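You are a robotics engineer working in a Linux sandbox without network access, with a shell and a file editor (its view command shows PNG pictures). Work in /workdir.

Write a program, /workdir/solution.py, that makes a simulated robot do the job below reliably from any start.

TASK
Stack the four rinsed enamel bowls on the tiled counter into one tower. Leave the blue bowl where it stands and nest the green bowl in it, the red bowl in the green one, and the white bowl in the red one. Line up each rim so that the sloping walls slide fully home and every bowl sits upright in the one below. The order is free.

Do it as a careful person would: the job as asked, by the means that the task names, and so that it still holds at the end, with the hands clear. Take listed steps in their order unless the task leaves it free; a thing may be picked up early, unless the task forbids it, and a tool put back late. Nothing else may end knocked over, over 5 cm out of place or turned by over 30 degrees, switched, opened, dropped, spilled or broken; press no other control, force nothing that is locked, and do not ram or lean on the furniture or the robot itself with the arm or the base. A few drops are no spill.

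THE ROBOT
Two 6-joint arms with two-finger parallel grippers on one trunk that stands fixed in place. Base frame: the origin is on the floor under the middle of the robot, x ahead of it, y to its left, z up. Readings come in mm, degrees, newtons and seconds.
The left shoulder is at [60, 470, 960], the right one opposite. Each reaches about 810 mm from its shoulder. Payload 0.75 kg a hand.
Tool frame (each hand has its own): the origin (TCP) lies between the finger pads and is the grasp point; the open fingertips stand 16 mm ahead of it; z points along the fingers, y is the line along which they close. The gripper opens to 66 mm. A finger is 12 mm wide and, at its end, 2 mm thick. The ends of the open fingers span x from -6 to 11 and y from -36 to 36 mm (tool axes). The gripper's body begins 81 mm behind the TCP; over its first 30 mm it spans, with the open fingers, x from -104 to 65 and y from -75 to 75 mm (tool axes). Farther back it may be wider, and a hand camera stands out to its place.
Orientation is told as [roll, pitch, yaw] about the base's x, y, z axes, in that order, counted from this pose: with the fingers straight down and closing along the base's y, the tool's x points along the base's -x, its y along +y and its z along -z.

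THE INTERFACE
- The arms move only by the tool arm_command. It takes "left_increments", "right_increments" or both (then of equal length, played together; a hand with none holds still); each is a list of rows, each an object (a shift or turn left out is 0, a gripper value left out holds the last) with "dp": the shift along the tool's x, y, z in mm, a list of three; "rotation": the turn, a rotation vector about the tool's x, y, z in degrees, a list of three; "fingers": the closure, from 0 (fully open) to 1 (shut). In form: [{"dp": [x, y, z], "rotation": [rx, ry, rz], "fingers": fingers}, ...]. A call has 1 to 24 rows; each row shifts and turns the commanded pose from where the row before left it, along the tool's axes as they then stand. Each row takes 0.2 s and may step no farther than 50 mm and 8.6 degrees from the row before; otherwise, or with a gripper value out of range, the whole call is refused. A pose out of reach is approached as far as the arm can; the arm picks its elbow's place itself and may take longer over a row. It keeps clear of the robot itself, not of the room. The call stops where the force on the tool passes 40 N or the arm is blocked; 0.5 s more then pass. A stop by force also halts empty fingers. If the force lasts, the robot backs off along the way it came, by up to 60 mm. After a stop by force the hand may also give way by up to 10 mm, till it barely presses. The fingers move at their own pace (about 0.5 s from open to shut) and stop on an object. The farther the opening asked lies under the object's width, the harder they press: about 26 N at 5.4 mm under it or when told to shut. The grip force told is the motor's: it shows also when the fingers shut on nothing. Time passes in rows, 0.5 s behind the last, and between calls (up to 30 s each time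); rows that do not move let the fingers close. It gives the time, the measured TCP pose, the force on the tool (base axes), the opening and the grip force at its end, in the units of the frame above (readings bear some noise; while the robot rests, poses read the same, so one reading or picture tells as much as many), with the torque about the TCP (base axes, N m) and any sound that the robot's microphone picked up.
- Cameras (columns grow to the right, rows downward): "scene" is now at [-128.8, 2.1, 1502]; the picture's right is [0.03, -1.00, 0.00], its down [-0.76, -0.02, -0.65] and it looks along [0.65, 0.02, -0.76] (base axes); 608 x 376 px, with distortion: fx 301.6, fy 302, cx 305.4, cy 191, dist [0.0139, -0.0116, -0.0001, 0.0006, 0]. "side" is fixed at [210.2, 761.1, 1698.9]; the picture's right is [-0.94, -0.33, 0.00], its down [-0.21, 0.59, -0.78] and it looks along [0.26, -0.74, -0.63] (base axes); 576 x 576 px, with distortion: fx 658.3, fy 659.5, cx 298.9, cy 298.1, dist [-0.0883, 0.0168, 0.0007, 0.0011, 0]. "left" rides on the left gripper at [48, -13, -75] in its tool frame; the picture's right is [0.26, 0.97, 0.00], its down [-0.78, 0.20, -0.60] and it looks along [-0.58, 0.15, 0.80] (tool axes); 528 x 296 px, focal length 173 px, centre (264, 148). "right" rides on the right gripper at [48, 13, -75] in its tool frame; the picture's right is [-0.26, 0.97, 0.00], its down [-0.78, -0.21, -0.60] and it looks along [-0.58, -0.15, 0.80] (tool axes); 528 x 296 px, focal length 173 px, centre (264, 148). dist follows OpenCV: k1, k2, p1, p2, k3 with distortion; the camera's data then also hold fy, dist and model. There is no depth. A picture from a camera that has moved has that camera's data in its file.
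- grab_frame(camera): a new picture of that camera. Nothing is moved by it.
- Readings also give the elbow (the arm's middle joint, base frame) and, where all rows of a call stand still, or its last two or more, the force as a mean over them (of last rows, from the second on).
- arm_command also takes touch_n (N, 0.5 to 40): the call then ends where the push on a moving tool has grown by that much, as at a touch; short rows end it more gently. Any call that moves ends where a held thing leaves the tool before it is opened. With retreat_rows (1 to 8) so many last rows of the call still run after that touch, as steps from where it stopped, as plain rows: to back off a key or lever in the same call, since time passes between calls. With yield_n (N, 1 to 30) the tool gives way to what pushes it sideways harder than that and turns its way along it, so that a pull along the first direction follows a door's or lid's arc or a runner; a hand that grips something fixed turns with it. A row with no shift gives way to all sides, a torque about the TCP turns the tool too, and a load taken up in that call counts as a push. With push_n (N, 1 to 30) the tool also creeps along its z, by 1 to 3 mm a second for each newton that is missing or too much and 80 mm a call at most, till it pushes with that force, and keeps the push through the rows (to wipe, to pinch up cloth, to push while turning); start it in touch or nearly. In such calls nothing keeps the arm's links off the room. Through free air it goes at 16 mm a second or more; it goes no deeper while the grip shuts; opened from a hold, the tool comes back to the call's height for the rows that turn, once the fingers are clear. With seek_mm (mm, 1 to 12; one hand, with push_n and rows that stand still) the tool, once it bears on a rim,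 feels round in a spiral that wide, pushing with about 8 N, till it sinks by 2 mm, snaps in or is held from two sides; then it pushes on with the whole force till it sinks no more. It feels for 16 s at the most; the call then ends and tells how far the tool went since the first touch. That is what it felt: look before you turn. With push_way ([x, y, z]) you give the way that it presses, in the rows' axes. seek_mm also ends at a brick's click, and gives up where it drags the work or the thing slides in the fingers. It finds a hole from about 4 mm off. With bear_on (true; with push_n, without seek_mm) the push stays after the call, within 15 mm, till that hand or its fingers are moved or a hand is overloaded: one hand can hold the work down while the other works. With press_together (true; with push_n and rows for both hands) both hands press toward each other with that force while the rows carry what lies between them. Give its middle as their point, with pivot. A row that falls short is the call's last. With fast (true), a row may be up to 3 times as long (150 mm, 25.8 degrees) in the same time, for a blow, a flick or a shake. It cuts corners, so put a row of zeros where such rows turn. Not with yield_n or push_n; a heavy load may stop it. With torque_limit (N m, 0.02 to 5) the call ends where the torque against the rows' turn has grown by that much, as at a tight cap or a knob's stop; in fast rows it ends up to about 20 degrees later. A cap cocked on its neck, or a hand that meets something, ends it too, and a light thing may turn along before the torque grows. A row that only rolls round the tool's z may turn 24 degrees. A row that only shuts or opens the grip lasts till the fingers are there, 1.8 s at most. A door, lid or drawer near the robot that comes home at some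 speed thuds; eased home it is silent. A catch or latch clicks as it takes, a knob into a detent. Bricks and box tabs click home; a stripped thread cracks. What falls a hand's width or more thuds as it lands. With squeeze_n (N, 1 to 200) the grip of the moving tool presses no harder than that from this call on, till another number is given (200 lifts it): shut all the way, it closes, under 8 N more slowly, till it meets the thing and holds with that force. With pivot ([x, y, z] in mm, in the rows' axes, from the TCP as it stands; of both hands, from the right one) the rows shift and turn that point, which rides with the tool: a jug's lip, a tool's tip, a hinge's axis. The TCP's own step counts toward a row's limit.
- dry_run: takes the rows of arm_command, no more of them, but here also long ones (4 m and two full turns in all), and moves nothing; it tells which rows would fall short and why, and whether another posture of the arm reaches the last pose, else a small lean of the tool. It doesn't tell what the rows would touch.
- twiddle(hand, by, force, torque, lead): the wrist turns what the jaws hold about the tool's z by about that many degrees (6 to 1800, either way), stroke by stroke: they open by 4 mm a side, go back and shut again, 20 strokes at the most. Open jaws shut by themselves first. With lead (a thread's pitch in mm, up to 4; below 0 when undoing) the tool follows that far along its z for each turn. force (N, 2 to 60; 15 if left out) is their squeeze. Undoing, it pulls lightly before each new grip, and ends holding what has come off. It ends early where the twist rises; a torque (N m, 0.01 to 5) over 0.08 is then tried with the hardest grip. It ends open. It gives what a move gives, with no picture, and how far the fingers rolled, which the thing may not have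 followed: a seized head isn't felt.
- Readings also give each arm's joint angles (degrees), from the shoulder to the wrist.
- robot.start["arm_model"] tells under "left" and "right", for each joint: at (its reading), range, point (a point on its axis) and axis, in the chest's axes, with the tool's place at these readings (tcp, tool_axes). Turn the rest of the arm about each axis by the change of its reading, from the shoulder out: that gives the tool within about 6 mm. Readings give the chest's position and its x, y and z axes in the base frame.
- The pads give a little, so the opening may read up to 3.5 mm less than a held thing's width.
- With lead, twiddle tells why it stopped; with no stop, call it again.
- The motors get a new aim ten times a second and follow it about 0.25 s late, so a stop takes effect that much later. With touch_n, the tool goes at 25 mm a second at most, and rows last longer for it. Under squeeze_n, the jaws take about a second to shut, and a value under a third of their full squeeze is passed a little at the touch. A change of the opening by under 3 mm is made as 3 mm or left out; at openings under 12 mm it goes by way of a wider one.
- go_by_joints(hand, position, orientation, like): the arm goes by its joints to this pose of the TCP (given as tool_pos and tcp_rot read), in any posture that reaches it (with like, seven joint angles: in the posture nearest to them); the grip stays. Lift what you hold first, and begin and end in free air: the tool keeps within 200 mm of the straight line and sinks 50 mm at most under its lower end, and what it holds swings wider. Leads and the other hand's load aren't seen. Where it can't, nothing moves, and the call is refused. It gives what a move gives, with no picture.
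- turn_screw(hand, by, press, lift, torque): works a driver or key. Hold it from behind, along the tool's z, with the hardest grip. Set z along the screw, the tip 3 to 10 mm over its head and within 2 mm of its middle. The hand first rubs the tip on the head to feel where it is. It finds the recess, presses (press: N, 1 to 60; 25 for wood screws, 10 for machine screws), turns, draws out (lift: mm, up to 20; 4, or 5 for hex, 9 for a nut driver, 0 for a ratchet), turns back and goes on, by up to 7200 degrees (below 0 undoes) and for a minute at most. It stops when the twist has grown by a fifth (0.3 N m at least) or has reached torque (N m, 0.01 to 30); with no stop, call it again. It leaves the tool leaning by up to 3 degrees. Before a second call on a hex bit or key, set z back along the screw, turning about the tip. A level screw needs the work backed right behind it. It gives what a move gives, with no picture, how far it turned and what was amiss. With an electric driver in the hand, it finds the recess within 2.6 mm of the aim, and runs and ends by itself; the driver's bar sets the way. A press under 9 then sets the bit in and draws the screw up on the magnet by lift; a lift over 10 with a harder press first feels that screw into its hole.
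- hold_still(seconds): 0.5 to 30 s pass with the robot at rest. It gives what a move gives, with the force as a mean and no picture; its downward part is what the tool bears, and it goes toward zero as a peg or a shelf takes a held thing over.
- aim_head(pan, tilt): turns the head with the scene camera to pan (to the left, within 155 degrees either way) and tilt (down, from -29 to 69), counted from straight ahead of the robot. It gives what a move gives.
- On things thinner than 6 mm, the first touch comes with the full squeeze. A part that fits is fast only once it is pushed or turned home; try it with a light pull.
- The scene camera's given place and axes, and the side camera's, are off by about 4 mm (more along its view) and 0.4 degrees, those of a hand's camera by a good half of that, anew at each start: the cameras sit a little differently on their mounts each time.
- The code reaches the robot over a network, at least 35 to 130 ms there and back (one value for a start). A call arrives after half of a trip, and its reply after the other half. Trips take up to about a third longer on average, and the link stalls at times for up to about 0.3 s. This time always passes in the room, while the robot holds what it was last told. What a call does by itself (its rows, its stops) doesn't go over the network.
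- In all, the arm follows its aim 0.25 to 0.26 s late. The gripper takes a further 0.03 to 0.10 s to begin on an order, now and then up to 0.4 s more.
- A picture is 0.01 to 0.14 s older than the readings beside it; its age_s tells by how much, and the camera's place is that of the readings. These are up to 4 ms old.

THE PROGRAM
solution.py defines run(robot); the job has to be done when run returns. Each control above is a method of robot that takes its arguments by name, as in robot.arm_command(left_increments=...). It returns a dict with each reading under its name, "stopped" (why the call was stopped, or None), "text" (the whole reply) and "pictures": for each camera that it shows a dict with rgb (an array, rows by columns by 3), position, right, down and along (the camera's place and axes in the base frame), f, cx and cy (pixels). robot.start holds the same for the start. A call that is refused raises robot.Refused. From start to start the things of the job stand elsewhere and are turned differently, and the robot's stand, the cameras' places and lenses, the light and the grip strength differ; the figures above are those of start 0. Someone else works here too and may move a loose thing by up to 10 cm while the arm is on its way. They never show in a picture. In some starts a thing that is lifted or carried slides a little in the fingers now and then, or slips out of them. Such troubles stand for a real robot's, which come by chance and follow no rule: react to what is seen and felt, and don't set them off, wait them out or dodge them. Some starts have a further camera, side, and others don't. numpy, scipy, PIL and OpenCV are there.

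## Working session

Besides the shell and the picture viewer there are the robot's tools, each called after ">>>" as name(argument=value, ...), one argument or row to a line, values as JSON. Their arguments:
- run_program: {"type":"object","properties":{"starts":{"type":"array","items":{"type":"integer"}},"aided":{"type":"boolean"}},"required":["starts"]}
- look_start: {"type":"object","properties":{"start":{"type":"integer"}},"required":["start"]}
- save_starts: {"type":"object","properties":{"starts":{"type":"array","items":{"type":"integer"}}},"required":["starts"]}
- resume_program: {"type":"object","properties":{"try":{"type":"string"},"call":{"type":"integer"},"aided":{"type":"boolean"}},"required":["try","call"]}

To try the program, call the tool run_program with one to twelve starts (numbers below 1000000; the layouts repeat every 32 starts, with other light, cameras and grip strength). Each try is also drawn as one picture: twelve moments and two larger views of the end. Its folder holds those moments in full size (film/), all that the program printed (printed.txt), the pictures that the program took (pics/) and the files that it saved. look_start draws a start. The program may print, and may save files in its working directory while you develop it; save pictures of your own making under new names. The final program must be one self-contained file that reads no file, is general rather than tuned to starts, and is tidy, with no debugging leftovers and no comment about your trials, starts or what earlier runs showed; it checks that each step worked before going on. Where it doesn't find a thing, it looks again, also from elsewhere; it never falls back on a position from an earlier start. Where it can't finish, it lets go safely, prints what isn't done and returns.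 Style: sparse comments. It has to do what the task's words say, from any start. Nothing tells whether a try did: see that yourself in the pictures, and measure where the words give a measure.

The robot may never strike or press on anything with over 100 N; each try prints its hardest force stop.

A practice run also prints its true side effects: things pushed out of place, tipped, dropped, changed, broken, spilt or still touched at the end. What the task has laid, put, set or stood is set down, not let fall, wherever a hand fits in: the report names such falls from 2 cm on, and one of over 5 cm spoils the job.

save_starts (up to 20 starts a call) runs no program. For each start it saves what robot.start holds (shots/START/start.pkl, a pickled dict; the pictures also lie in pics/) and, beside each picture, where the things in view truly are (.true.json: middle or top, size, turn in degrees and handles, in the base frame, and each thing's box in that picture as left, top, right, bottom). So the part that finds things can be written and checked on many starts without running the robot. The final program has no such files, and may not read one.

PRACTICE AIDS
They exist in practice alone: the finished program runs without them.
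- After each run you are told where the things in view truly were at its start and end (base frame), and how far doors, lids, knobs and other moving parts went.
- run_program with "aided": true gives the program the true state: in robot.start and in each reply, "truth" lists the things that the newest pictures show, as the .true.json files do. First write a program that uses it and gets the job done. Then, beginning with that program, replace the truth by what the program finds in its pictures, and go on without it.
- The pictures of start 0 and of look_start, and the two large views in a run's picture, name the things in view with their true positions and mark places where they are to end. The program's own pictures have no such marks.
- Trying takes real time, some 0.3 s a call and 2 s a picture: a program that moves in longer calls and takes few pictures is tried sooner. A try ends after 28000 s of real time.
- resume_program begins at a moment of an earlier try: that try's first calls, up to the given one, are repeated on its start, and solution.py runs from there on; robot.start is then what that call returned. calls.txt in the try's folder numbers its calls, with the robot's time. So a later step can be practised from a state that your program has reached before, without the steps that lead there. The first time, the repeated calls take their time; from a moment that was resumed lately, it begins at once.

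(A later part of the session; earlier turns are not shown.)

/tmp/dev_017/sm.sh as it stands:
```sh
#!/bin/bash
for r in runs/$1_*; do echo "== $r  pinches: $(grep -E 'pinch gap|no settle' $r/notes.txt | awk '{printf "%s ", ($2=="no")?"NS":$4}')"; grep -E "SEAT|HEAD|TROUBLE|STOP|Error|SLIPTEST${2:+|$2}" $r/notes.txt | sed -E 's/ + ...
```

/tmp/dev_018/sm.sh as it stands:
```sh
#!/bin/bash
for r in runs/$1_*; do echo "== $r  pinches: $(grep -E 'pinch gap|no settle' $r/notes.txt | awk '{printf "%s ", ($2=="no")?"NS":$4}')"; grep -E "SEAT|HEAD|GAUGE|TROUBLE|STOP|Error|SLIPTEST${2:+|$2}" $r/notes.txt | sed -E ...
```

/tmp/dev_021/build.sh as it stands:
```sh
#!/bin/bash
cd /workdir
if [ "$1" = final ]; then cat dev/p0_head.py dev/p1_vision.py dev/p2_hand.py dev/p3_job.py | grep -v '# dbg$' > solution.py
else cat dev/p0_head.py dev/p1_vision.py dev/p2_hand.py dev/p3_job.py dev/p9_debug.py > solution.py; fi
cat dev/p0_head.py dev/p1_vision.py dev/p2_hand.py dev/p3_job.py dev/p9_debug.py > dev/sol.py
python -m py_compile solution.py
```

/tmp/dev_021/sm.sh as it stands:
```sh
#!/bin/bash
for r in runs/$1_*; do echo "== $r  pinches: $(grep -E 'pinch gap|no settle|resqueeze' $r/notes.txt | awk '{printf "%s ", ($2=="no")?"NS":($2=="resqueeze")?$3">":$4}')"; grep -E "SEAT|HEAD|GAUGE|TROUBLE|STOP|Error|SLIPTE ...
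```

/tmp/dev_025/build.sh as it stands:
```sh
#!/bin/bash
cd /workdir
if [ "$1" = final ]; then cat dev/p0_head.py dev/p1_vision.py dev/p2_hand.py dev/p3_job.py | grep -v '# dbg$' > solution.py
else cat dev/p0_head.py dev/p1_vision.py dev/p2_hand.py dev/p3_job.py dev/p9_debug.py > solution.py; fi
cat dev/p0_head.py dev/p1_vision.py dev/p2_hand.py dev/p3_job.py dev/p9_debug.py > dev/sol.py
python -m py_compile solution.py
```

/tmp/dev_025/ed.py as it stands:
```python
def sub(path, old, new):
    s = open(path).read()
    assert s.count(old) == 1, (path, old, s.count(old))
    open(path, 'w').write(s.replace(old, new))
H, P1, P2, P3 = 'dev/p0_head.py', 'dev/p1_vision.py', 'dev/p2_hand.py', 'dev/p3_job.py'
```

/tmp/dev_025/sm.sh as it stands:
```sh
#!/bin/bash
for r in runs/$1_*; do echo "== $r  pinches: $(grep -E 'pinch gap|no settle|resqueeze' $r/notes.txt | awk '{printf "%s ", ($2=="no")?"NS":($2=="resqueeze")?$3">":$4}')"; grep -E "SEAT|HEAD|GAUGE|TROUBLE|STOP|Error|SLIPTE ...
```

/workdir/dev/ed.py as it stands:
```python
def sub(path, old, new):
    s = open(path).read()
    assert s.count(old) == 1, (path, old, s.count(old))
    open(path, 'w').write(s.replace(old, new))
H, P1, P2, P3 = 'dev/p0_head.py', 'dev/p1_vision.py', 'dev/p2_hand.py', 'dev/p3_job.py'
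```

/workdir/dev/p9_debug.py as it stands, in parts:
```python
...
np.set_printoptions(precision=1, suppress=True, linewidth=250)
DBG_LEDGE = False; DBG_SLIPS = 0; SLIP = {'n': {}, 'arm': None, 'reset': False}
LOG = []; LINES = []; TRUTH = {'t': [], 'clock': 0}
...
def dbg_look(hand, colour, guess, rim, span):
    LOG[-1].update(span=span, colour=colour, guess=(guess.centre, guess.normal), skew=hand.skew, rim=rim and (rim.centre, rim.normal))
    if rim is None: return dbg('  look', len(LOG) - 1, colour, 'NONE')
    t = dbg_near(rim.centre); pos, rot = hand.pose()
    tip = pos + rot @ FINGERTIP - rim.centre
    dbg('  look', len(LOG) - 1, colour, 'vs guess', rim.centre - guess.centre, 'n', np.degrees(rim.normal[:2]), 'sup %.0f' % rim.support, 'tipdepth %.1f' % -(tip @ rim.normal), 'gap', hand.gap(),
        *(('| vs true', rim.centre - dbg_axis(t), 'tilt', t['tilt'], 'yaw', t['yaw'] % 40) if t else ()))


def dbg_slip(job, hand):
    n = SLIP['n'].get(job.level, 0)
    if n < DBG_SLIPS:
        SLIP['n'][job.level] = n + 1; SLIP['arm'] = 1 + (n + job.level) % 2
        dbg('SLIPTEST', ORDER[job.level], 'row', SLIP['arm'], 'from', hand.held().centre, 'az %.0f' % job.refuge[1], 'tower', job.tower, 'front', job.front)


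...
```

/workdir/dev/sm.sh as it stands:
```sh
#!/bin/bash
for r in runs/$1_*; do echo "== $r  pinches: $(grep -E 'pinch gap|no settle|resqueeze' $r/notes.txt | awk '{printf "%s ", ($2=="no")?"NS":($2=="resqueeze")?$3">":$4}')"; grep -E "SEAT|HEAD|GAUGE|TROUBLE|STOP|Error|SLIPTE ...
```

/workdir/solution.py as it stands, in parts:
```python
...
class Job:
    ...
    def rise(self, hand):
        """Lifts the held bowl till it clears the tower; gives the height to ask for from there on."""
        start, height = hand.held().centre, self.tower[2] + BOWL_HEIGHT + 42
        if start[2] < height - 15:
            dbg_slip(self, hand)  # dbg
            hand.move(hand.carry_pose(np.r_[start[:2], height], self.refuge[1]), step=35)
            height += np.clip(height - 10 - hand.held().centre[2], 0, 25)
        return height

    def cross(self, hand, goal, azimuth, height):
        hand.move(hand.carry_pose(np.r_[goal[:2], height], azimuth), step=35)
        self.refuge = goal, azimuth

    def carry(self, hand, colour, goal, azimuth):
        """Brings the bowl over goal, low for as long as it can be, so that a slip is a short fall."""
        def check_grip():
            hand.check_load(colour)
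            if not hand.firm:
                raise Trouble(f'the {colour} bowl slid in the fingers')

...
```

>>> run_program(
  starts=[160,163,169,174,179,162,177,180],
  aided=true,
)

```text
start 160: the program ran to its end; ended at 163 s after 120 calls; force stops 0; side effects: none; picture: runs/026_start160/film.png
truly, at the start (base frame, mm): enamel bowl middle [559.0, -184.0, 951.0], turned 112.0 degrees; enamel bowl top [505.0, 12.0, 924.0], turned -97.0 degrees; enamel bowl middle [559.0, 261.0, 951.0], turned -165.0 degrees; enamel bowl top [560.0, -186.0, 924.0], turned 112.0 degrees; enamel bowl middle [591.0, -481.0, 951.0], turned -54.0 degrees; enamel bowl top [561.0, 262.0, 924.0], turned -165.0 degrees; enamel bowl middle [505.0, 10.0, 951.0], turned -97.0 degrees; stove oven dial middle [390.0, 657.0, 833.0], turned to 0.0 degrees (shut 0.0, open 260.0)
truly, at the end (base frame, mm): enamel bowl middle [498.0, 12.0, 966.0], turned 135.0 degrees; enamel bowl top [500.0, 11.0, 924.0], turned -105.0 degrees; enamel bowl middle [498.0, 12.0, 981.0], turned 135.0 degrees; enamel bowl top [500.0, 11.0, 939.0], turned 135.0 degrees; enamel bowl middle [502.0, 11.0, 996.0], turned 15.0 degrees; enamel bowl top [500.0, 11.0, 955.0], turned 135.0 degrees; pink dish cloth middle [387.0, -734.0, 921.0], its own corners [[283.0, -636.0, 921.0], [287.0, -833.0, 921.0], [486.0, -829.0, 921.0], [481.0, -632.0, 921.0]], 100% lying open; stove oven dial middle [390.0, 657.0, 833.0], turned to 0.0 degrees (shut 0.0, open 260.0); stove front right knob middle [391.0, 814.0, 833.0], turned to 0.0 degrees (shut 0.0, open 160.0)
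truly, parts that move: stove oven dial turns from 0 (shut) to 260 (open) degrees: 0 at the start, 0 to 0 on the way, 0 at the end; stove front right knob turns from 0 (shut) to 160 (open) degrees: 0 at the start, 0 to 0 on the way, 0 at the end; left hot plate heat dial turns from 210 (shut) to 0 (open) degrees: 210 at the start, 210 to 210 on the way, 210 at the end; blender speed dial turns from 0 (shut) to 110 (open) degrees: 0 at the start, 0 to 0 on the way, 0 at the end; right hot plate heat dial turns from 210 (shut) to 0 (open) degrees: 210 at the start, 210 to 210 on the way, 210 at the end; dish cabinet left drawer slides from 0 (shut) to 312 (open) mm: 0 at the start, 0 to 0 on the way, 0 at the end; dish cabinet right drawer slides from 0 (shut) to 312 (open) mm: 0 at the start, 0 to 0 on the way, 0 at the end
All four bowls are nested.

start 163: the program ran to its end; ended at 178 s after 134 calls; force stops 0; side effects: none; picture: runs/026_start163/film.png
truly, at the start (base frame, mm): enamel bowl middle [449.0, -212.0, 951.0], turned 80.0 degrees; enamel bowl top [560.0, 1.0, 924.0], turned -83.0 degrees; enamel bowl middle [520.0, 289.0, 951.0], turned -95.0 degrees; enamel bowl top [449.0, -214.0, 924.0], turned 80.0 degrees; enamel bowl middle [459.0, -448.0, 951.0], turned -107.0 degrees; enamel bowl top [520.0, 291.0, 924.0], turned -95.0 degrees; enamel bowl middle [560.0, -1.0, 951.0], turned -83.0 degrees
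truly, at the end (base frame, mm): enamel bowl middle [552.0, 11.0, 966.0], turned 94.0 degrees; enamel bowl top [552.0, 9.0, 924.0], turned -66.0 degrees; enamel bowl middle [550.0, 8.0, 981.0], turned -146.0 degrees; enamel bowl top [552.0, 9.0, 939.0], turned 94.0 degrees; enamel bowl middle [553.0, 7.0, 996.0], turned -66.0 degrees; enamel bowl top [552.0, 9.0, 954.0], turned -146.0 degrees; pink dish cloth middle [337.0, -734.0, 921.0], its own corners [[233.0, -636.0, 921.0], [237.0, -833.0, 921.0], [436.0, -829.0, 921.0], [431.0, -632.0, 921.0]], 100% lying open; stove oven dial middle [340.0, 658.0, 833.0], turned to 0.0 degrees (shut 0.0, open 260.0); stove front right knob middle [340.0, 814.0, 833.0], turned to 0.0 degrees (shut 0.0, open 160.0)
truly, parts that move: stove oven dial turns from 0 (shut) to 260 (open) degrees: 0 at the start, 0 to 0 on the way, 0 at the end; stove front right knob turns from 0 (shut) to 160 (open) degrees: 0 at the start, 0 to 0 on the way, 0 at the end; left hot plate heat dial turns from 210 (shut) to 0 (open) degrees: 210 at the start, 210 to 210 on the way, 210 at the end; blender speed dial turns from 0 (shut) to 110 (open) degrees: 0 at the start, 0 to 0 on the way, 0 at the end; right hot plate heat dial turns from 210 (shut) to 0 (open) degrees: 210 at the start, 210 to 210 on the way, 210 at the end; dish cabinet right drawer slides from 0 (shut) to 312 (open) mm: 0 at the start, 0 to 0 on the way, 0 at the end; dish cabinet left drawer slides from 0 (shut) to 312 (open) mm: 0 at the start, 0 to 0 on the way, 0 at the end
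Setback: stopped in row 5 (right hand): the held thing left the tool; the commanded pose is now the measured one.
All four bowls are nested.

start 169: the program ran to its end; ended at 148 s after 106 calls; force stops 0; side effects: none; picture: runs/026_start169/film.png
truly, at the start (base frame, mm): enamel bowl middle [454.0, -244.0, 951.0], turned 52.0 degrees; enamel bowl top [560.0, -40.0, 924.0], turned -80.0 degrees; enamel bowl middle [461.0, 225.0, 951.0], turned 60.0 degrees; enamel bowl top [453.0, -246.0, 924.0], turned 52.0 degrees; enamel bowl middle [512.0, -478.0, 951.0], turned -25.0 degrees; enamel bowl top [460.0, 223.0, 924.0], turned 60.0 degrees; stove oven dial middle [340.0, 658.0, 833.0], turned to 0.0 degrees (shut 0.0, open 260.0); enamel bowl middle [560.0, -42.0, 951.0], turned -80.0 degrees
truly, at the end (base frame, mm): enamel bowl middle [558.0, -30.0, 966.0], turned 48.0 degrees; enamel bowl top [556.0, -32.0, 924.0], turned -72.0 degrees; enamel bowl middle [558.0, -32.0, 981.0], turned 8.0 degrees; enamel bowl top [556.0, -32.0, 939.0], turned 48.0 degrees; enamel bowl middle [558.0, -31.0, 998.0], turned 8.0 degrees; enamel bowl top [556.0, -32.0, 955.0], turned 8.0 degrees; pink dish cloth middle [337.0, -734.0, 921.0], its own corners [[233.0, -636.0, 921.0], [237.0, -833.0, 921.0], [436.0, -829.0, 921.0], [431.0, -632.0, 921.0]], 100% lying open; stove oven dial middle [340.0, 658.0, 833.0], turned to 0.0 degrees (shut 0.0, open 260.0); stove front right knob middle [340.0, 814.0, 833.0], turned to 0.0 degrees (shut 0.0, open 160.0)
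truly, parts that move: stove oven dial turns from 0 (shut) to 260 (open) degrees: 0 at the start, 0 to 0 on the way, 0 at the end; stove front right knob turns from 0 (shut) to 160 (open) degrees: 0 at the start, 0 to 0 on the way, 0 at the end; left hot plate heat dial turns from 210 (shut) to 0 (open) degrees: 210 at the start, 210 to 210 on the way, 210 at the end; right hot plate heat dial turns from 210 (shut) to 0 (open) degrees: 210 at the start, 210 to 210 on the way, 210 at the end; blender speed dial turns from 0 (shut) to 110 (open) degrees: 0 at the start, 0 to 0 on the way, 0 at the end; dish cabinet right drawer slides from 0 (shut) to 312 (open) mm: 0 at the start, 0 to 0 on the way, 0 at the end; dish cabinet left drawer slides from 0 (shut) to 312 (open) mm: 0 at the start, 0 to 0 on the way, 0 at the end
Setback: stopped in row 6 (right hand): the held thing left the tool; the commanded pose is now the measured one.
All four bowls are nested.

start 174: the program ran to its end; ended at 177 s after 136 calls; force stops 0; side effects: none; picture: runs/026_start174/film.png
truly, at the start (base frame, mm): enamel bowl middle [450.0, -223.0, 951.0], turned -88.0 degrees; enamel bowl top [469.0, 73.0, 924.0], turned 102.0 degrees; enamel bowl middle [525.0, 270.0, 951.0], turned -82.0 degrees; enamel bowl top [450.0, -221.0, 924.0], turned -88.0 degrees; enamel bowl middle [394.0, -406.0, 951.0], turned 85.0 degrees; enamel bowl top [525.0, 272.0, 924.0], turned -82.0 degrees; enamel bowl middle [469.0, 75.0, 951.0], turned 102.0 degrees; left hot plate heat dial middle [639.0, -160.0, 959.0], turned to 210.0 degrees (shut 210.0, open 0.0); blender speed dial middle [662.0, 150.0, 975.0], turned to 0.0 degrees (shut 0.0, open 110.0)
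truly, at the end (base frame, mm): enamel bowl middle [471.0, 77.0, 966.0], turned -19.0 degrees; enamel bowl top [469.0, 78.0, 924.0], turned 101.0 degrees; enamel bowl middle [469.0, 75.0, 981.0], turned -99.0 degrees; enamel bowl top [469.0, 78.0, 939.0], turned -19.0 degrees; enamel bowl middle [468.0, 79.0, 997.0], turned 141.0 degrees; enamel bowl top [469.0, 78.0, 954.0], turned -99.0 degrees; pink dish cloth middle [287.0, -734.0, 921.0], its own corners [[183.0, -636.0, 921.0], [187.0, -833.0, 921.0], [386.0, -829.0, 921.0], [381.0, -632.0, 921.0]], 100% lying open; stove oven dial middle [290.0, 657.0, 833.0], turned to 0.0 degrees (shut 0.0, open 260.0); stove front right knob middle [291.0, 814.0, 833.0], turned to 0.0 degrees (shut 0.0, open 160.0); right hot plate heat dial middle [638.0, -380.0, 959.0], turned to 210.0 degrees (shut 210.0, open 0.0)
truly, parts that move: left hot plate heat dial turns from 210 (shut) to 0 (open) degrees: 210 at the start, 210 to 210 on the way, 210 at the end; blender speed dial turns from 0 (shut) to 110 (open) degrees: 0 at the start, 0 to 0 on the way, 0 at the end; right hot plate heat dial turns from 210 (shut) to 0 (open) degrees: 210 at the start, 210 to 210 on the way, 210 at the end; stove oven dial turns from 0 (shut) to 260 (open) degrees: 0 at the start, 0 to 0 on the way, 0 at the end; stove front right knob turns from 0 (shut) to 160 (open) degrees: 0 at the start, 0 to 0 on the way, 0 at the end; dish cabinet left drawer slides from 0 (shut) to 312 (open) mm: 0 at the start, 0 to 0 on the way, 0 at the end; dish cabinet right drawer slides from 0 (shut) to 312 (open) mm: 0 at the start, 0 to 0 on the way, 0 at the end
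All four bowls are nested.

start 179: the program ran to its end; ended at 248 s after 179 calls; force stops 0; side effects: none; picture: runs/026_start179/film.png
truly, at the start (base frame, mm): enamel bowl middle [598.0, -203.0, 951.0], turned 170.0 degrees; enamel bowl top [609.0, -14.0, 924.0], turned -12.0 degrees; enamel bowl middle [589.0, 273.0, 951.0], turned -45.0 degrees; enamel bowl top [600.0, -203.0, 924.0], turned 170.0 degrees; enamel bowl middle [534.0, -502.0, 951.0], turned -154.0 degrees; enamel bowl top [587.0, 275.0, 924.0], turned -45.0 degrees; enamel bowl middle [611.0, -15.0, 951.0], turned -12.0 degrees
truly, at the end (base frame, mm): enamel bowl middle [596.0, -13.0, 966.0], turned -131.0 degrees; enamel bowl top [597.0, -11.0, 924.0], turned -11.0 degrees; enamel bowl middle [598.0, -13.0, 981.0], turned -91.0 degrees; enamel bowl top [597.0, -11.0, 939.0], turned -131.0 degrees; enamel bowl middle [598.0, -13.0, 997.0], turned -91.0 degrees; enamel bowl top [598.0, -11.0, 955.0], turned -91.0 degrees; pink dish cloth middle [387.0, -734.0, 921.0], its own corners [[283.0, -636.0, 921.0], [287.0, -833.0, 921.0], [486.0, -829.0, 921.0], [481.0, -632.0, 921.0]], 100% lying open; stove oven dial middle [390.0, 657.0, 833.0], turned to 0.0 degrees (shut 0.0, open 260.0); stove front right knob middle [391.0, 814.0, 833.0], turned to 0.0 degrees (shut 0.0, open 160.0)
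truly, parts that move: stove oven dial turns from 0 (shut) to 260 (open) degrees: 0 at the start, 0 to 0 on the way, 0 at the end; stove front right knob turns from 0 (shut) to 160 (open) degrees: 0 at the start, 0 to 0 on the way, 0 at the end; left hot plate heat dial turns from 210 (shut) to 0 (open) degrees: 210 at the start, 210 to 210 on the way, 210 at the end; blender speed dial turns from 0 (shut) to 110 (open) degrees: 0 at the start, 0 to 0 on the way, 0 at the end; right hot plate heat dial turns from 210 (shut) to 0 (open) degrees: 210 at the start, 210 to 210 on the way, 210 at the end; dish cabinet right drawer slides from 0 (shut) to 312 (open) mm: 0 at the start, 0 to 0 on the way, 0 at the end; dish cabinet left drawer slides from 0 (shut) to 312 (open) mm: 0 at the start, 0 to 0 on the way, 0 at the end
Setback: stopped in row 6 (left hand): the held thing left the tool; the commanded pose is now the measured one.
All four bowls are nested.

start 162: the program ran to its end; ended at 193 s after 154 calls; force stops 0; side effects: none; picture: runs/026_start162/film.png
truly, at the start (base frame, mm): enamel bowl middle [543.0, -241.0, 951.0], turned 128.0 degrees; enamel bowl top [617.0, 25.0, 924.0], turned -6.0 degrees; enamel bowl middle [508.0, 230.0, 951.0], turned -153.0 degrees; enamel bowl top [544.0, -243.0, 924.0], turned 128.0 degrees; enamel bowl middle [529.0, -478.0, 951.0], turned 11.0 degrees; enamel bowl top [510.0, 231.0, 924.0], turned -153.0 degrees; stove oven dial middle [390.0, 658.0, 833.0], turned to 0.0 degrees (shut 0.0, open 260.0)
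truly, at the end (base frame, mm): enamel bowl middle [607.0, 30.0, 966.0], turned 149.0 degrees; enamel bowl top [609.0, 29.0, 924.0], turned -11.0 degrees; enamel bowl middle [607.0, 29.0, 981.0], turned -171.0 degrees; enamel bowl top [609.0, 29.0, 939.0], turned 149.0 degrees; enamel bowl middle [610.0, 31.0, 996.0], turned 69.0 degrees; enamel bowl top [609.0, 29.0, 954.0], turned -171.0 degrees; pink dish cloth middle [387.0, -734.0, 921.0], its own corners [[283.0, -636.0, 921.0], [287.0, -833.0, 921.0], [486.0, -829.0, 921.0], [481.0, -632.0, 921.0]], 100% lying open; stove oven dial middle [390.0, 658.0, 833.0], turned to 0.0 degrees (shut 0.0, open 260.0); stove front right knob middle [390.0, 814.0, 833.0], turned to 0.0 degrees (shut 0.0, open 160.0)
truly, parts that move: stove oven dial turns from 0 (shut) to 260 (open) degrees: 0 at the start, 0 to 0 on the way, 0 at the end; stove front right knob turns from 0 (shut) to 160 (open) degrees: 0 at the start, 0 to 0 on the way, 0 at the end; right hot plate heat dial turns from 210 (shut) to 0 (open) degrees: 210 at the start, 210 to 210 on the way, 210 at the end; left hot plate heat dial turns from 210 (shut) to 0 (open) degrees: 210 at the start, 210 to 210 on the way, 210 at the end; dish cabinet right drawer slides from 0 (shut) to 312 (open) mm: 0 at the start, 0 to 0 on the way, 0 at the end; blender speed dial turns from 0 (shut) to 110 (open) degrees: 0 at the start, 0 to 0 on the way, 0 at the end; dish cabinet left drawer slides from 0 (shut) to 312 (open) mm: 0 at the start, 0 to 0 on the way, 0 at the end
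All four bowls are nested.

start 177: the program ran to its end; ended at 203 s after 166 calls; force stops 0; side effects: none; picture: runs/026_start177/film.png
truly, at the start (base frame, mm): enamel bowl middle [522.0, -200.0, 951.0], turned 32.0 degrees; enamel bowl top [641.0, 76.0, 924.0], turned -87.0 degrees; enamel bowl middle [604.0, 309.0, 951.0], turned 112.0 degrees; enamel bowl top [520.0, -201.0, 924.0], turned 32.0 degrees; enamel bowl middle [540.0, -433.0, 951.0], turned 17.0 degrees; enamel bowl top [605.0, 307.0, 924.0], turned 112.0 degrees; enamel bowl middle [641.0, 74.0, 951.0], turned -87.0 degrees
truly, at the end (base frame, mm): enamel bowl middle [640.0, 83.0, 966.0], turned 80.0 degrees; enamel bowl top [640.0, 81.0, 924.0], turned -80.0 degrees; enamel bowl middle [640.0, 83.0, 981.0], turned 80.0 degrees; enamel bowl top [640.0, 81.0, 939.0], turned 80.0 degrees; enamel bowl middle [640.0, 84.0, 997.0], turned 80.0 degrees; enamel bowl top [640.0, 81.0, 954.0], turned 80.0 degrees; pink dish cloth middle [387.0, -734.0, 921.0], its own corners [[283.0, -636.0, 921.0], [287.0, -833.0, 921.0], [486.0, -829.0, 921.0], [481.0, -632.0, 921.0]], 100% lying open; stove oven dial middle [390.0, 658.0, 833.0], turned to 0.0 degrees (shut 0.0, open 260.0); stove front right knob middle [390.0, 814.0, 833.0], turned to 0.0 degrees (shut 0.0, open 160.0)
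truly, parts that move: stove oven dial turns from 0 (shut) to 260 (open) degrees: 0 at the start, 0 to 0 on the way, 0 at the end; stove front right knob turns from 0 (shut) to 160 (open) degrees: 0 at the start, 0 to 0 on the way, 0 at the end; right hot plate heat dial turns from 210 (shut) to 0 (open) degrees: 210 at the start, 210 to 210 on the way, 210 at the end; left hot plate heat dial turns from 210 (shut) to 0 (open) degrees: 210 at the start, 210 to 210 on the way, 210 at the end; dish cabinet right drawer slides from 0 (shut) to 312 (open) mm: 0 at the start, 0 to 0 on the way, 0 at the end; blender speed dial turns from 0 (shut) to 110 (open) degrees: 0 at the start, 0 to 0 on the way, 0 at the end; dish cabinet left drawer slides from 0 (shut) to 312 (open) mm: 0 at the start, 0 to 0 on the way, 0 at the end
All four bowls are nested.

start 180: the program ran to its end; ended at 167 s after 120 calls; force stops 0; side effects: none; picture: runs/026_start180/film.png
truly, at the start (base frame, mm): enamel bowl middle [507.0, -316.0, 951.0], turned -6.0 degrees; enamel bowl top [522.0, 40.0, 924.0], turned -103.0 degrees; enamel bowl middle [460.0, 291.0, 951.0], turned -127.0 degrees; enamel bowl top [505.0, -316.0, 924.0], turned -6.0 degrees; enamel bowl middle [513.0, -516.0, 951.0], turned -2.0 degrees; enamel bowl top [461.0, 293.0, 924.0], turned -127.0 degrees; stove oven dial middle [290.0, 657.0, 833.0], turned to 0.0 degrees (shut 0.0, open 260.0); enamel bowl middle [521.0, 38.0, 951.0], turned -103.0 degrees; left hot plate heat dial middle [639.0, -160.0, 959.0], turned to 210.0 degrees (shut 210.0, open 0.0); right hot plate heat dial middle [638.0, -380.0, 959.0], turned to 210.0 degrees (shut 210.0, open 0.0)
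truly, at the end (base frame, mm): enamel bowl middle [527.0, 42.0, 966.0], turned 54.0 degrees; enamel bowl top [526.0, 41.0, 924.0], turned -106.0 degrees; enamel bowl middle [523.0, 41.0, 981.0], turned 174.0 degrees; enamel bowl top [526.0, 41.0, 939.0], turned 54.0 degrees; enamel bowl middle [527.0, 43.0, 997.0], turned 54.0 degrees; enamel bowl top [526.0, 41.0, 954.0], turned 174.0 degrees; pink dish cloth middle [287.0, -734.0, 921.0], its own corners [[183.0, -636.0, 921.0], [187.0, -833.0, 921.0], [386.0, -829.0, 921.0], [381.0, -632.0, 921.0]], 100% lying open; stove oven dial middle [290.0, 657.0, 833.0], turned to 0.0 degrees (shut 0.0, open 260.0); stove front right knob middle [291.0, 814.0, 833.0], turned to 0.0 degrees (shut 0.0, open 160.0); right hot plate heat dial middle [638.0, -380.0, 959.0], turned to 210.0 degrees (shut 210.0, open 0.0)
truly, parts that move: stove oven dial turns from 0 (shut) to 260 (open) degrees: 0 at the start, 0 to 0 on the way, 0 at the end; left hot plate heat dial turns from 210 (shut) to 0 (open) degrees: 210 at the start, 210 to 210 on the way, 210 at the end; right hot plate heat dial turns from 210 (shut) to 0 (open) degrees: 210 at the start, 210 to 210 on the way, 210 at the end; stove front right knob turns from 0 (shut) to 160 (open) degrees: 0 at the start, 0 to 0 on the way, 0 at the end; blender speed dial turns from 0 (shut) to 110 (open) degrees: 0 at the start, 0 to 0 on the way, 0 at the end; dish cabinet right drawer slides from 0 (shut) to 312 (open) mm: 0 at the start, 0 to 0 on the way, 0 at the end; dish cabinet left drawer slides from 0 (shut) to 312 (open) mm: 0 at the start, 0 to 0 on the way, 0 at the end
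All four bowls are nested.
```

```bash
cd /workdir && for r in 163 169 179; do echo == $r; grep -n -B4 -A7 -E "TROUBLE (the .* slid|stopped)" runs/026_start$r/notes.txt | grep -v -E "tower check" | sed -E 's/ +/ /g; s/\[ /[/g; s/vs guess/g/; s/tipdepth/dep/; s/vs true/t/' | cut -c1-170; done; dev/sm.sh 026 RESEAT | grep -E "==|RESEAT" | cut -c1-170
```

```text
== 163
14- 24.6 look 6 green g [0.1 0.9 0.2] n [0.5 -0.1] sup 55 dep 13.9 gap 3.2 | t [4. -1.1 -2. ] tilt 1 yaw 3.0
15- 26.0 look 7 green g [-0.4 -0.8 0.3] n [1.7 1.2] sup 48 dep 14.1 gap 3.2 | t [4.4 -0.8 -2.4] tilt 2 yaw 4.0
16- 28.2 STOP [531.9 -117.1 1088.7] 0.0 19.0 [5.4, 4.7, 3.6]
17: 28.2 TROUBLE stopped in row 5 (right hand): the held thing left the tool; the commanded pose is now the measured one
18- 36.2 survey blue [555.8 -6.2 981. ] 0.75
19- 36.2 survey red [520.6 284.2 981. ] 0.90
20- 36.2 survey white [460.6 -453.8 981. ] 0.99
21- 36.2 survey green [510.9 -201.3 981. ] 0.91
22- 36.2 plans ['1.1', '1000.0'] 2 -1.0
23- 36.2 PLAN green right lean 45 dist 679 relay None front 380.0
24- 40.4 look 9 blue g [6.7 10. 0.5] n [0.7 -2.7] sup 87 dep -76.7 gap 66.0 | t [2.7 2.6 0.5] tilt 0 yaw 37.0
== 169
72-126.5 look 34 white g [0.4 1.4 -4.9] n [1.4 0.5] sup 37 dep 12.8 gap 3.1 | t [1.3 4.5 3.7] tilt 1 yaw 30.0
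73-128.4 look 35 white g [0. 0.9 -9.7] n [4.3 5.8] sup 28 dep 9.4 gap 3.1 | t [1.5 5.7 5.3] tilt 5 yaw 31.0
74-131.6 STOP [541.5 -104.7 1128.8] 0.0 23.4 [-8.9, -8.1, -6.9]
75:131.6 TROUBLE stopped in row 6 (right hand): the held thing left the tool; the commanded pose is now the measured one
76-139.8 survey red [346. -628.8 1011. ] 0.16
77-139.8 survey white [625.9 -31.3 981. ] 0.61
78-139.8 survey nested white [557.7 -35.3 1026. ] 0.73
79-143.7 look 37 white g [-2.9 -0. 1.8] n [1.8 -3.3] sup 82 dep -76.0 gap 65.8 | t [0.9 4.2 -2.9] tilt 2 yaw 8.0
80-143.7 GAUGE white 37 rise 1.8 tilt 3.8 [1.8 -3.3] TRUE (556,-32,981 t0 y8) (557,-32,996 t0 y8) (556,-32,1011 t0 y8) (556,-31,1028 t2 y8)
== 179
70-131.9 pinch gap 3.2
71-133.1 look 30 red g [-6.3 -7.8 -12.5] n [5.6 -6. ] sup 40 dep 9.1 gap 3.4 | t [-4.3 -1.2 0.3] tilt 7 yaw 22.0
73-136.2 STOP [569.1 235. 1023.4] 0.0 17.3 [6.5, -4.1, 2.4]
74:136.2 TROUBLE stopped in row 6 (left hand): the held thing left the tool; the commanded pose is now the measured one
75-144.1 survey red [587.4 234.2 981. ] 0.92
76-144.1 survey white [535.2 -500.2 981. ] 0.98
77-144.1 survey green [602.1 -13.9 996. ] 1.00
78-144.1 plans ['1000.0', '5.2'] 2 -1.0
79-144.1 PLAN red left lean 50 dist 727 relay None front 428.0
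80-148.3 look 33 green g [-0.2 -1.9 -0.9] n [-1. 3.8] sup 81 dep -70.6 gap 66.1 | t [-2.4 0.5 -1.9] tilt 1 yaw 31.0
81-152.3 look 34 red g [-3.4 1.2 -11.1] n [2.3 -1.8] sup 69 dep -63.8 gap 40.0 | t [-5. 5.5 -11.1] tilt 0 yaw 17.0
== runs/026_start160  pinches: 3.0 5.7 3.0 6.8 3.0 
== runs/026_start162  pinches: 5.6 3.1 3.8 3.1 3.1 3.1 
== runs/026_start163  pinches: 3.2 3.2 6.4 3.2 3.2 
== runs/026_start169  pinches: 4.1 8.2 3.7 3.2 
== runs/026_start174  pinches: 5.0 3.2 3.6 4.4 8.4 4.4 3.2 
== runs/026_start177  pinches: 3.2 3.2 7.8 7.2 3.2 3.2 3.8 
== runs/026_start179  pinches: 7.9 3.6 4.1 8.3 4.9 3.2 5.8 3.2 4.1 
 62.3 RESEAT right 50
== runs/026_start180  pinches: 4.4 3.4 5.4 3.1 3.1 
```

```bash
cd /workdir && python - <<'EOF'
import sys; sys.path.insert(0,'dev')
from ed import *
sub(P3, "            dbg_slip(self, hand)  # dbg\n", "")
sub(P3, "            check_grip()\n            self.cross(hand, goal, azimuth, height)\n", "            check_grip()\n            dbg_slip(self, hand)  # dbg\n            self.cross(hand, goal, azimuth, height)\n")
sub('dev/p9_debug.py', "SLIP['arm'] = 1 + (n + job.level) % 2", "SLIP['arm'] = (n * 2 + job.level + int(job.tower[0])) % 4")
EOF
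sed -i 's/DBG_SLIPS = 0/DBG_SLIPS = 2/' dev/p9_debug.py && dev/build.sh && sed -i 's/DBG_SLIPS = 2/DBG_SLIPS = 0/' dev/p9_debug.py && grep -n "^DBG_LEDGE" solution.py
```

```text
941:DBG_LEDGE = False; DBG_SLIPS = 2; SLIP = {'n': {}, 'arm': None, 'reset': False}
```

>>> run_program(
  starts=[32,36,39,43,48,53],
  aided=true,
)

```text
start 32: the program ran to its end; ended at 418 s after 288 calls; force stops 0; side effects: enamel bowl was pushed out of place; picture: runs/027_start32/film.png
truly, at the start (base frame, mm): enamel bowl middle [559.0, -184.0, 951.0], turned 112.0 degrees; enamel bowl top [505.0, 12.0, 924.0], turned -97.0 degrees; enamel bowl middle [559.0, 261.0, 951.0], turned -165.0 degrees; enamel bowl top [560.0, -186.0, 924.0], turned 112.0 degrees; enamel bowl middle [591.0, -481.0, 951.0], turned -54.0 degrees; enamel bowl top [561.0, 262.0, 924.0], turned -165.0 degrees; enamel bowl middle [505.0, 10.0, 951.0], turned -97.0 degrees; stove oven dial middle [390.0, 657.0, 833.0], turned to 0.0 degrees (shut 0.0, open 260.0)
truly, at the end (base frame, mm): enamel bowl middle [505.0, 34.0, 966.0], turned 70.0 degrees; enamel bowl top [505.0, 32.0, 924.0], turned -130.0 degrees; enamel bowl middle [502.0, 32.0, 981.0], turned -170.0 degrees; enamel bowl top [505.0, 32.0, 939.0], turned 70.0 degrees; enamel bowl middle [506.0, 33.0, 997.0], turned 30.0 degrees; enamel bowl top [505.0, 32.0, 954.0], turned -170.0 degrees; pink dish cloth middle [387.0, -734.0, 921.0], its own corners [[283.0, -636.0, 921.0], [287.0, -833.0, 921.0], [486.0, -829.0, 921.0], [481.0, -632.0, 921.0]], 100% lying open; stove oven dial middle [390.0, 657.0, 833.0], turned to 0.0 degrees (shut 0.0, open 260.0)
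truly, parts that move: stove oven dial turns from 0 (shut) to 260 (open) degrees: 0 at the start, 0 to 0 on the way, 0 at the end; stove front right knob turns from 0 (shut) to 160 (open) degrees: 0 at the start, 0 to 0 on the way, 0 at the end; left hot plate heat dial turns from 210 (shut) to 0 (open) degrees: 210 at the start, 210 to 210 on the way, 210 at the end; blender speed dial turns from 0 (shut) to 110 (open) degrees: 0 at the start, 0 to 0 on the way, 0 at the end; right hot plate heat dial turns from 210 (shut) to 0 (open) degrees: 210 at the start, 210 to 210 on the way, 210 at the end; dish cabinet right drawer slides from 0 (shut) to 312 (open) mm: 0 at the start, 0 to 0 on the way, 0 at the end; dish cabinet left drawer slides from 0 (shut) to 312 (open) mm: 0 at the start, 0 to 0 on the way, 0 at the end
Setback: stopped in row 9 (right hand): the held thing left the tool; the commanded pose is now the measured one.
Setback: no firm grip on the green bowl.
Setback: no firm grip on the green bowl.
Setback: no firm grip on the green bowl.
Setback: no firm grip on the green bowl.
Setback: no firm grip on the green bowl.
Setback: stopped in row 7 (left hand): the held thing left the tool; the commanded pose is now the measured one.
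Setback: stopped in row 7 (right hand): the held thing left the tool; the commanded pose is now the measured one.
All four bowls are nested.

start 36: the program ran to its end; ended at 227 s after 158 calls; force stops 0; side effects: none; picture: runs/027_start36/film.png
truly, at the start (base frame, mm): enamel bowl middle [499.0, -215.0, 951.0], turned 78.0 degrees; enamel bowl top [532.0, 0.0, 924.0], turned -86.0 degrees; enamel bowl middle [589.0, 256.0, 951.0], turned 125.0 degrees; enamel bowl top [499.0, -217.0, 924.0], turned 78.0 degrees; enamel bowl middle [541.0, -481.0, 951.0], turned -118.0 degrees; enamel bowl top [590.0, 254.0, 924.0], turned 125.0 degrees; stove oven dial middle [340.0, 658.0, 833.0], turned to 0.0 degrees (shut 0.0, open 260.0); enamel bowl middle [532.0, -2.0, 951.0], turned -86.0 degrees
truly, at the end (base frame, mm): enamel bowl middle [535.0, -5.0, 966.0], turned 95.0 degrees; enamel bowl top [535.0, -7.0, 924.0], turned -65.0 degrees; enamel bowl middle [535.0, -5.0, 981.0], turned 95.0 degrees; enamel bowl top [535.0, -7.0, 939.0], turned 95.0 degrees; enamel bowl middle [536.0, -9.0, 997.0], turned -65.0 degrees; enamel bowl top [535.0, -7.0, 954.0], turned 95.0 degrees; pink dish cloth middle [337.0, -734.0, 921.0], its own corners [[233.0, -636.0, 921.0], [237.0, -833.0, 921.0], [436.0, -829.0, 921.0], [431.0, -632.0, 921.0]], 100% lying open; stove oven dial middle [340.0, 658.0, 833.0], turned to 0.0 degrees (shut 0.0, open 260.0)
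truly, parts that move: stove oven dial turns from 0 (shut) to 260 (open) degrees: 0 at the start, 0 to 0 on the way, 0 at the end; stove front right knob turns from 0 (shut) to 160 (open) degrees: 0 at the start, 0 to 0 on the way, 0 at the end; left hot plate heat dial turns from 210 (shut) to 0 (open) degrees: 210 at the start, 210 to 210 on the way, 210 at the end; blender speed dial turns from 0 (shut) to 110 (open) degrees: 0 at the start, 0 to 0 on the way, 0 at the end; right hot plate heat dial turns from 210 (shut) to 0 (open) degrees: 210 at the start, 210 to 210 on the way, 210 at the end; dish cabinet right drawer slides from 0 (shut) to 312 (open) mm: 0 at the start, 0 to 0 on the way, 0 at the end; dish cabinet left drawer slides from 0 (shut) to 312 (open) mm: 0 at the start, 0 to 0 on the way, 0 at the end
Setback: stopped in row 1 (left hand): the held thing left the tool; the commanded pose is now the measured one.
Setback: stopped in row 8 (right hand): the held thing left the tool; the commanded pose is now the measured one.
All four bowls are nested.

start 39: the program ran to its end; ended at 202 s after 142 calls; force stops 0; side effects: none; picture: runs/027_start39/film.png
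truly, at the start (base frame, mm): enamel bowl middle [404.0, -203.0, 951.0], turned -78.0 degrees; enamel bowl top [484.0, 16.0, 924.0], turned 19.0 degrees; enamel bowl middle [545.0, 240.0, 951.0], turned 165.0 degrees; enamel bowl top [404.0, -201.0, 924.0], turned -78.0 degrees; enamel bowl middle [510.0, -506.0, 951.0], turned -105.0 degrees; enamel bowl top [547.0, 239.0, 924.0], turned 165.0 degrees; enamel bowl middle [486.0, 17.0, 951.0], turned 19.0 degrees; left hot plate heat dial middle [639.0, -160.0, 959.0], turned to 210.0 degrees (shut 210.0, open 0.0); blender speed dial middle [662.0, 150.0, 975.0], turned to 0.0 degrees (shut 0.0, open 110.0); right hot plate heat dial middle [639.0, -380.0, 959.0], turned to 210.0 degrees (shut 210.0, open 0.0)
truly, at the end (base frame, mm): enamel bowl middle [460.0, 32.0, 966.0], turned -63.0 degrees; enamel bowl top [459.0, 34.0, 924.0], turned 17.0 degrees; enamel bowl middle [457.0, 36.0, 981.0], turned 137.0 degrees; enamel bowl top [459.0, 34.0, 939.0], turned -63.0 degrees; enamel bowl middle [461.0, 34.0, 998.0], turned -23.0 degrees; enamel bowl top [459.0, 34.0, 955.0], turned 137.0 degrees; pink dish cloth middle [287.0, -734.0, 921.0], its own corners [[183.0, -636.0, 921.0], [187.0, -833.0, 921.0], [386.0, -829.0, 921.0], [381.0, -632.0, 921.0]], 100% lying open; stove oven dial middle [290.0, 658.0, 833.0], turned to 0.0 degrees (shut 0.0, open 260.0); stove front right knob middle [290.0, 814.0, 833.0], turned to 0.0 degrees (shut 0.0, open 160.0); right hot plate heat dial middle [639.0, -380.0, 959.0], turned to 210.0 degrees (shut 210.0, open 0.0)
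truly, parts that move: left hot plate heat dial turns from 210 (shut) to 0 (open) degrees: 210 at the start, 210 to 210 on the way, 210 at the end; blender speed dial turns from 0 (shut) to 110 (open) degrees: 0 at the start, 0 to 0 on the way, 0 at the end; right hot plate heat dial turns from 210 (shut) to 0 (open) degrees: 210 at the start, 210 to 210 on the way, 210 at the end; stove oven dial turns from 0 (shut) to 260 (open) degrees: 0 at the start, 0 to 0 on the way, 0 at the end; stove front right knob turns from 0 (shut) to 160 (open) degrees: 0 at the start, 0 to 0 on the way, 0 at the end; dish cabinet right drawer slides from 0 (shut) to 312 (open) mm: 0 at the start, 0 to 0 on the way, 0 at the end; dish cabinet left drawer slides from 0 (shut) to 312 (open) mm: 0 at the start, 0 to 0 on the way, 0 at the end
Setback: stopped in row 4 (right hand): the held thing left the tool; the commanded pose is now the measured one.
All four bowls are nested.

start 43: the program ran to its end; ended at 193 s after 139 calls; force stops 0; side effects: none; picture: runs/027_start43/film.png
truly, at the start (base frame, mm): enamel bowl middle [625.0, -197.0, 951.0], turned 164.0 degrees; enamel bowl top [495.0, 16.0, 924.0], turned -18.0 degrees; enamel bowl middle [556.0, 228.0, 951.0], turned 68.0 degrees; enamel bowl top [627.0, -197.0, 924.0], turned 164.0 degrees; enamel bowl middle [618.0, -405.0, 951.0], turned -106.0 degrees; enamel bowl top [555.0, 226.0, 924.0], turned 68.0 degrees; pink dish cloth middle [387.0, -734.0, 921.0], its own corners [[283.0, -636.0, 921.0], [287.0, -833.0, 921.0], [486.0, -829.0, 921.0], [481.0, -632.0, 921.0]], 100% lying open; stove oven dial middle [390.0, 657.0, 833.0], turned to 0.0 degrees (shut 0.0, open 260.0)
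truly, at the end (base frame, mm): enamel bowl middle [492.0, 22.0, 966.0], turned 175.0 degrees; enamel bowl top [494.0, 22.0, 924.0], turned -25.0 degrees; enamel bowl middle [496.0, 24.0, 981.0], turned 55.0 degrees; enamel bowl top [494.0, 22.0, 939.0], turned 175.0 degrees; enamel bowl middle [496.0, 19.0, 999.0], turned -65.0 degrees; enamel bowl top [494.0, 22.0, 955.0], turned 55.0 degrees; pink dish cloth middle [387.0, -734.0, 921.0], its own corners [[283.0, -636.0, 921.0], [287.0, -833.0, 921.0], [486.0, -829.0, 921.0], [481.0, -632.0, 921.0]], 100% lying open; stove oven dial middle [390.0, 657.0, 833.0], turned to 0.0 degrees (shut 0.0, open 260.0); stove front right knob middle [391.0, 814.0, 833.0], turned to 0.0 degrees (shut 0.0, open 160.0)
truly, parts that move: stove oven dial turns from 0 (shut) to 260 (open) degrees: 0 at the start, 0 to 0 on the way, 0 at the end; stove front right knob turns from 0 (shut) to 160 (open) degrees: 0 at the start, 0 to 0 on the way, 0 at the end; left hot plate heat dial turns from 210 (shut) to 0 (open) degrees: 210 at the start, 210 to 210 on the way, 210 at the end; blender speed dial turns from 0 (shut) to 110 (open) degrees: 0 at the start, 0 to 0 on the way, 0 at the end; right hot plate heat dial turns from 210 (shut) to 0 (open) degrees: 210 at the start, 210 to 210 on the way, 210 at the end; dish cabinet left drawer slides from 0 (shut) to 312 (open) mm: 0 at the start, 0 to 0 on the way, 0 at the end; dish cabinet right drawer slides from 0 (shut) to 312 (open) mm: 0 at the start, 0 to 0 on the way, 0 at the end
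Setback: stopped in row 7 (right hand): the held thing left the tool; the commanded pose is now the measured one.
All four bowls are nested.

start 48: the program ran to its end; ended at 197 s after 147 calls; force stops 0; side effects: none; picture: runs/027_start48/film.png
truly, at the start (base frame, mm): enamel bowl middle [584.0, -212.0, 951.0], turned 170.0 degrees; enamel bowl top [542.0, -10.0, 924.0], turned 61.0 degrees; enamel bowl middle [457.0, 321.0, 951.0], turned -20.0 degrees; enamel bowl top [586.0, -212.0, 924.0], turned 170.0 degrees; enamel bowl middle [486.0, -433.0, 951.0], turned 160.0 degrees; enamel bowl top [455.0, 322.0, 924.0], turned -20.0 degrees; pink dish cloth middle [337.0, -734.0, 921.0], its own corners [[233.0, -636.0, 921.0], [237.0, -833.0, 921.0], [436.0, -829.0, 921.0], [431.0, -632.0, 921.0]], 100% lying open; enamel bowl middle [543.0, -8.0, 951.0], turned 61.0 degrees
truly, at the end (base frame, mm): enamel bowl middle [548.0, -12.0, 966.0], turned 173.0 degrees; enamel bowl top [550.0, -13.0, 924.0], turned 53.0 degrees; enamel bowl middle [551.0, -15.0, 981.0], turned -67.0 degrees; enamel bowl top [550.0, -13.0, 939.0], turned 173.0 degrees; enamel bowl middle [548.0, -14.0, 997.0], turned -147.0 degrees; enamel bowl top [550.0, -13.0, 954.0], turned -67.0 degrees; pink dish cloth middle [337.0, -734.0, 921.0], its own corners [[233.0, -636.0, 921.0], [237.0, -833.0, 921.0], [436.0, -829.0, 921.0], [431.0, -632.0, 921.0]], 100% lying open; stove oven dial middle [340.0, 658.0, 833.0], turned to 0.0 degrees (shut 0.0, open 260.0)
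truly, parts that move: stove oven dial turns from 0 (shut) to 260 (open) degrees: 0 at the start, 0 to 0 on the way, 0 at the end; stove front right knob turns from 0 (shut) to 160 (open) degrees: 0 at the start, 0 to 0 on the way, 0 at the end; left hot plate heat dial turns from 210 (shut) to 0 (open) degrees: 210 at the start, 210 to 210 on the way, 210 at the end; blender speed dial turns from 0 (shut) to 110 (open) degrees: 0 at the start, 0 to 0 on the way, 0 at the end; right hot plate heat dial turns from 210 (shut) to 0 (open) degrees: 210 at the start, 210 to 210 on the way, 210 at the end; dish cabinet right drawer slides from 0 (shut) to 312 (open) mm: 0 at the start, 0 to 0 on the way, 0 at the end; dish cabinet left drawer slides from 0 (shut) to 312 (open) mm: 0 at the start, 0 to 0 on the way, 0 at the end
All four bowls are nested.

start 53: the program ran to its end; ended at 231 s after 160 calls; force stops 0; side effects: none; picture: runs/027_start53/film.png
truly, at the start (base frame, mm): enamel bowl middle [415.0, -186.0, 951.0], turned -10.0 degrees; enamel bowl top [512.0, 40.0, 924.0], turned 110.0 degrees; enamel bowl middle [405.0, 255.0, 951.0], turned -22.0 degrees; enamel bowl top [413.0, -186.0, 924.0], turned -10.0 degrees; enamel bowl middle [491.0, -493.0, 951.0], turned -149.0 degrees; enamel bowl top [403.0, 256.0, 924.0], turned -22.0 degrees; enamel bowl middle [511.0, 42.0, 951.0], turned 110.0 degrees; left hot plate heat dial middle [639.0, -160.0, 959.0], turned to 210.0 degrees (shut 210.0, open 0.0); blender speed dial middle [662.0, 150.0, 975.0], turned to 0.0 degrees (shut 0.0, open 110.0); right hot plate heat dial middle [639.0, -380.0, 959.0], turned to 210.0 degrees (shut 210.0, open 0.0)
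truly, at the end (base frame, mm): enamel bowl middle [515.0, 62.0, 966.0], turned 39.0 degrees; enamel bowl top [513.0, 61.0, 924.0], turned 119.0 degrees; enamel bowl middle [515.0, 59.0, 981.0], turned -41.0 degrees; enamel bowl top [513.0, 61.0, 939.0], turned 39.0 degrees; enamel bowl middle [515.0, 59.0, 996.0], turned -41.0 degrees; enamel bowl top [513.0, 61.0, 954.0], turned -41.0 degrees; pink dish cloth middle [287.0, -734.0, 921.0], its own corners [[183.0, -636.0, 921.0], [187.0, -833.0, 921.0], [386.0, -829.0, 921.0], [381.0, -632.0, 921.0]], 100% lying open; stove oven dial middle [290.0, 658.0, 833.0], turned to 0.0 degrees (shut 0.0, open 260.0); right hot plate heat dial middle [639.0, -380.0, 959.0], turned to 210.0 degrees (shut 210.0, open 0.0)
truly, parts that move: left hot plate heat dial turns from 210 (shut) to 0 (open) degrees: 210 at the start, 210 to 210 on the way, 210 at the end; blender speed dial turns from 0 (shut) to 110 (open) degrees: 0 at the start, 0 to 0 on the way, 0 at the end; right hot plate heat dial turns from 210 (shut) to 0 (open) degrees: 210 at the start, 210 to 210 on the way, 210 at the end; stove oven dial turns from 0 (shut) to 260 (open) degrees: 0 at the start, 0 to 0 on the way, 0 at the end; stove front right knob turns from 0 (shut) to 160 (open) degrees: 0 at the start, 0 to 0 on the way, 0 at the end; dish cabinet right drawer slides from 0 (shut) to 312 (open) mm: 0 at the start, 0 to 0 on the way, 0 at the end; dish cabinet left drawer slides from 0 (shut) to 312 (open) mm: 0 at the start, 0 to 0 on the way, 0 at the end
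All four bowls are nested.
```

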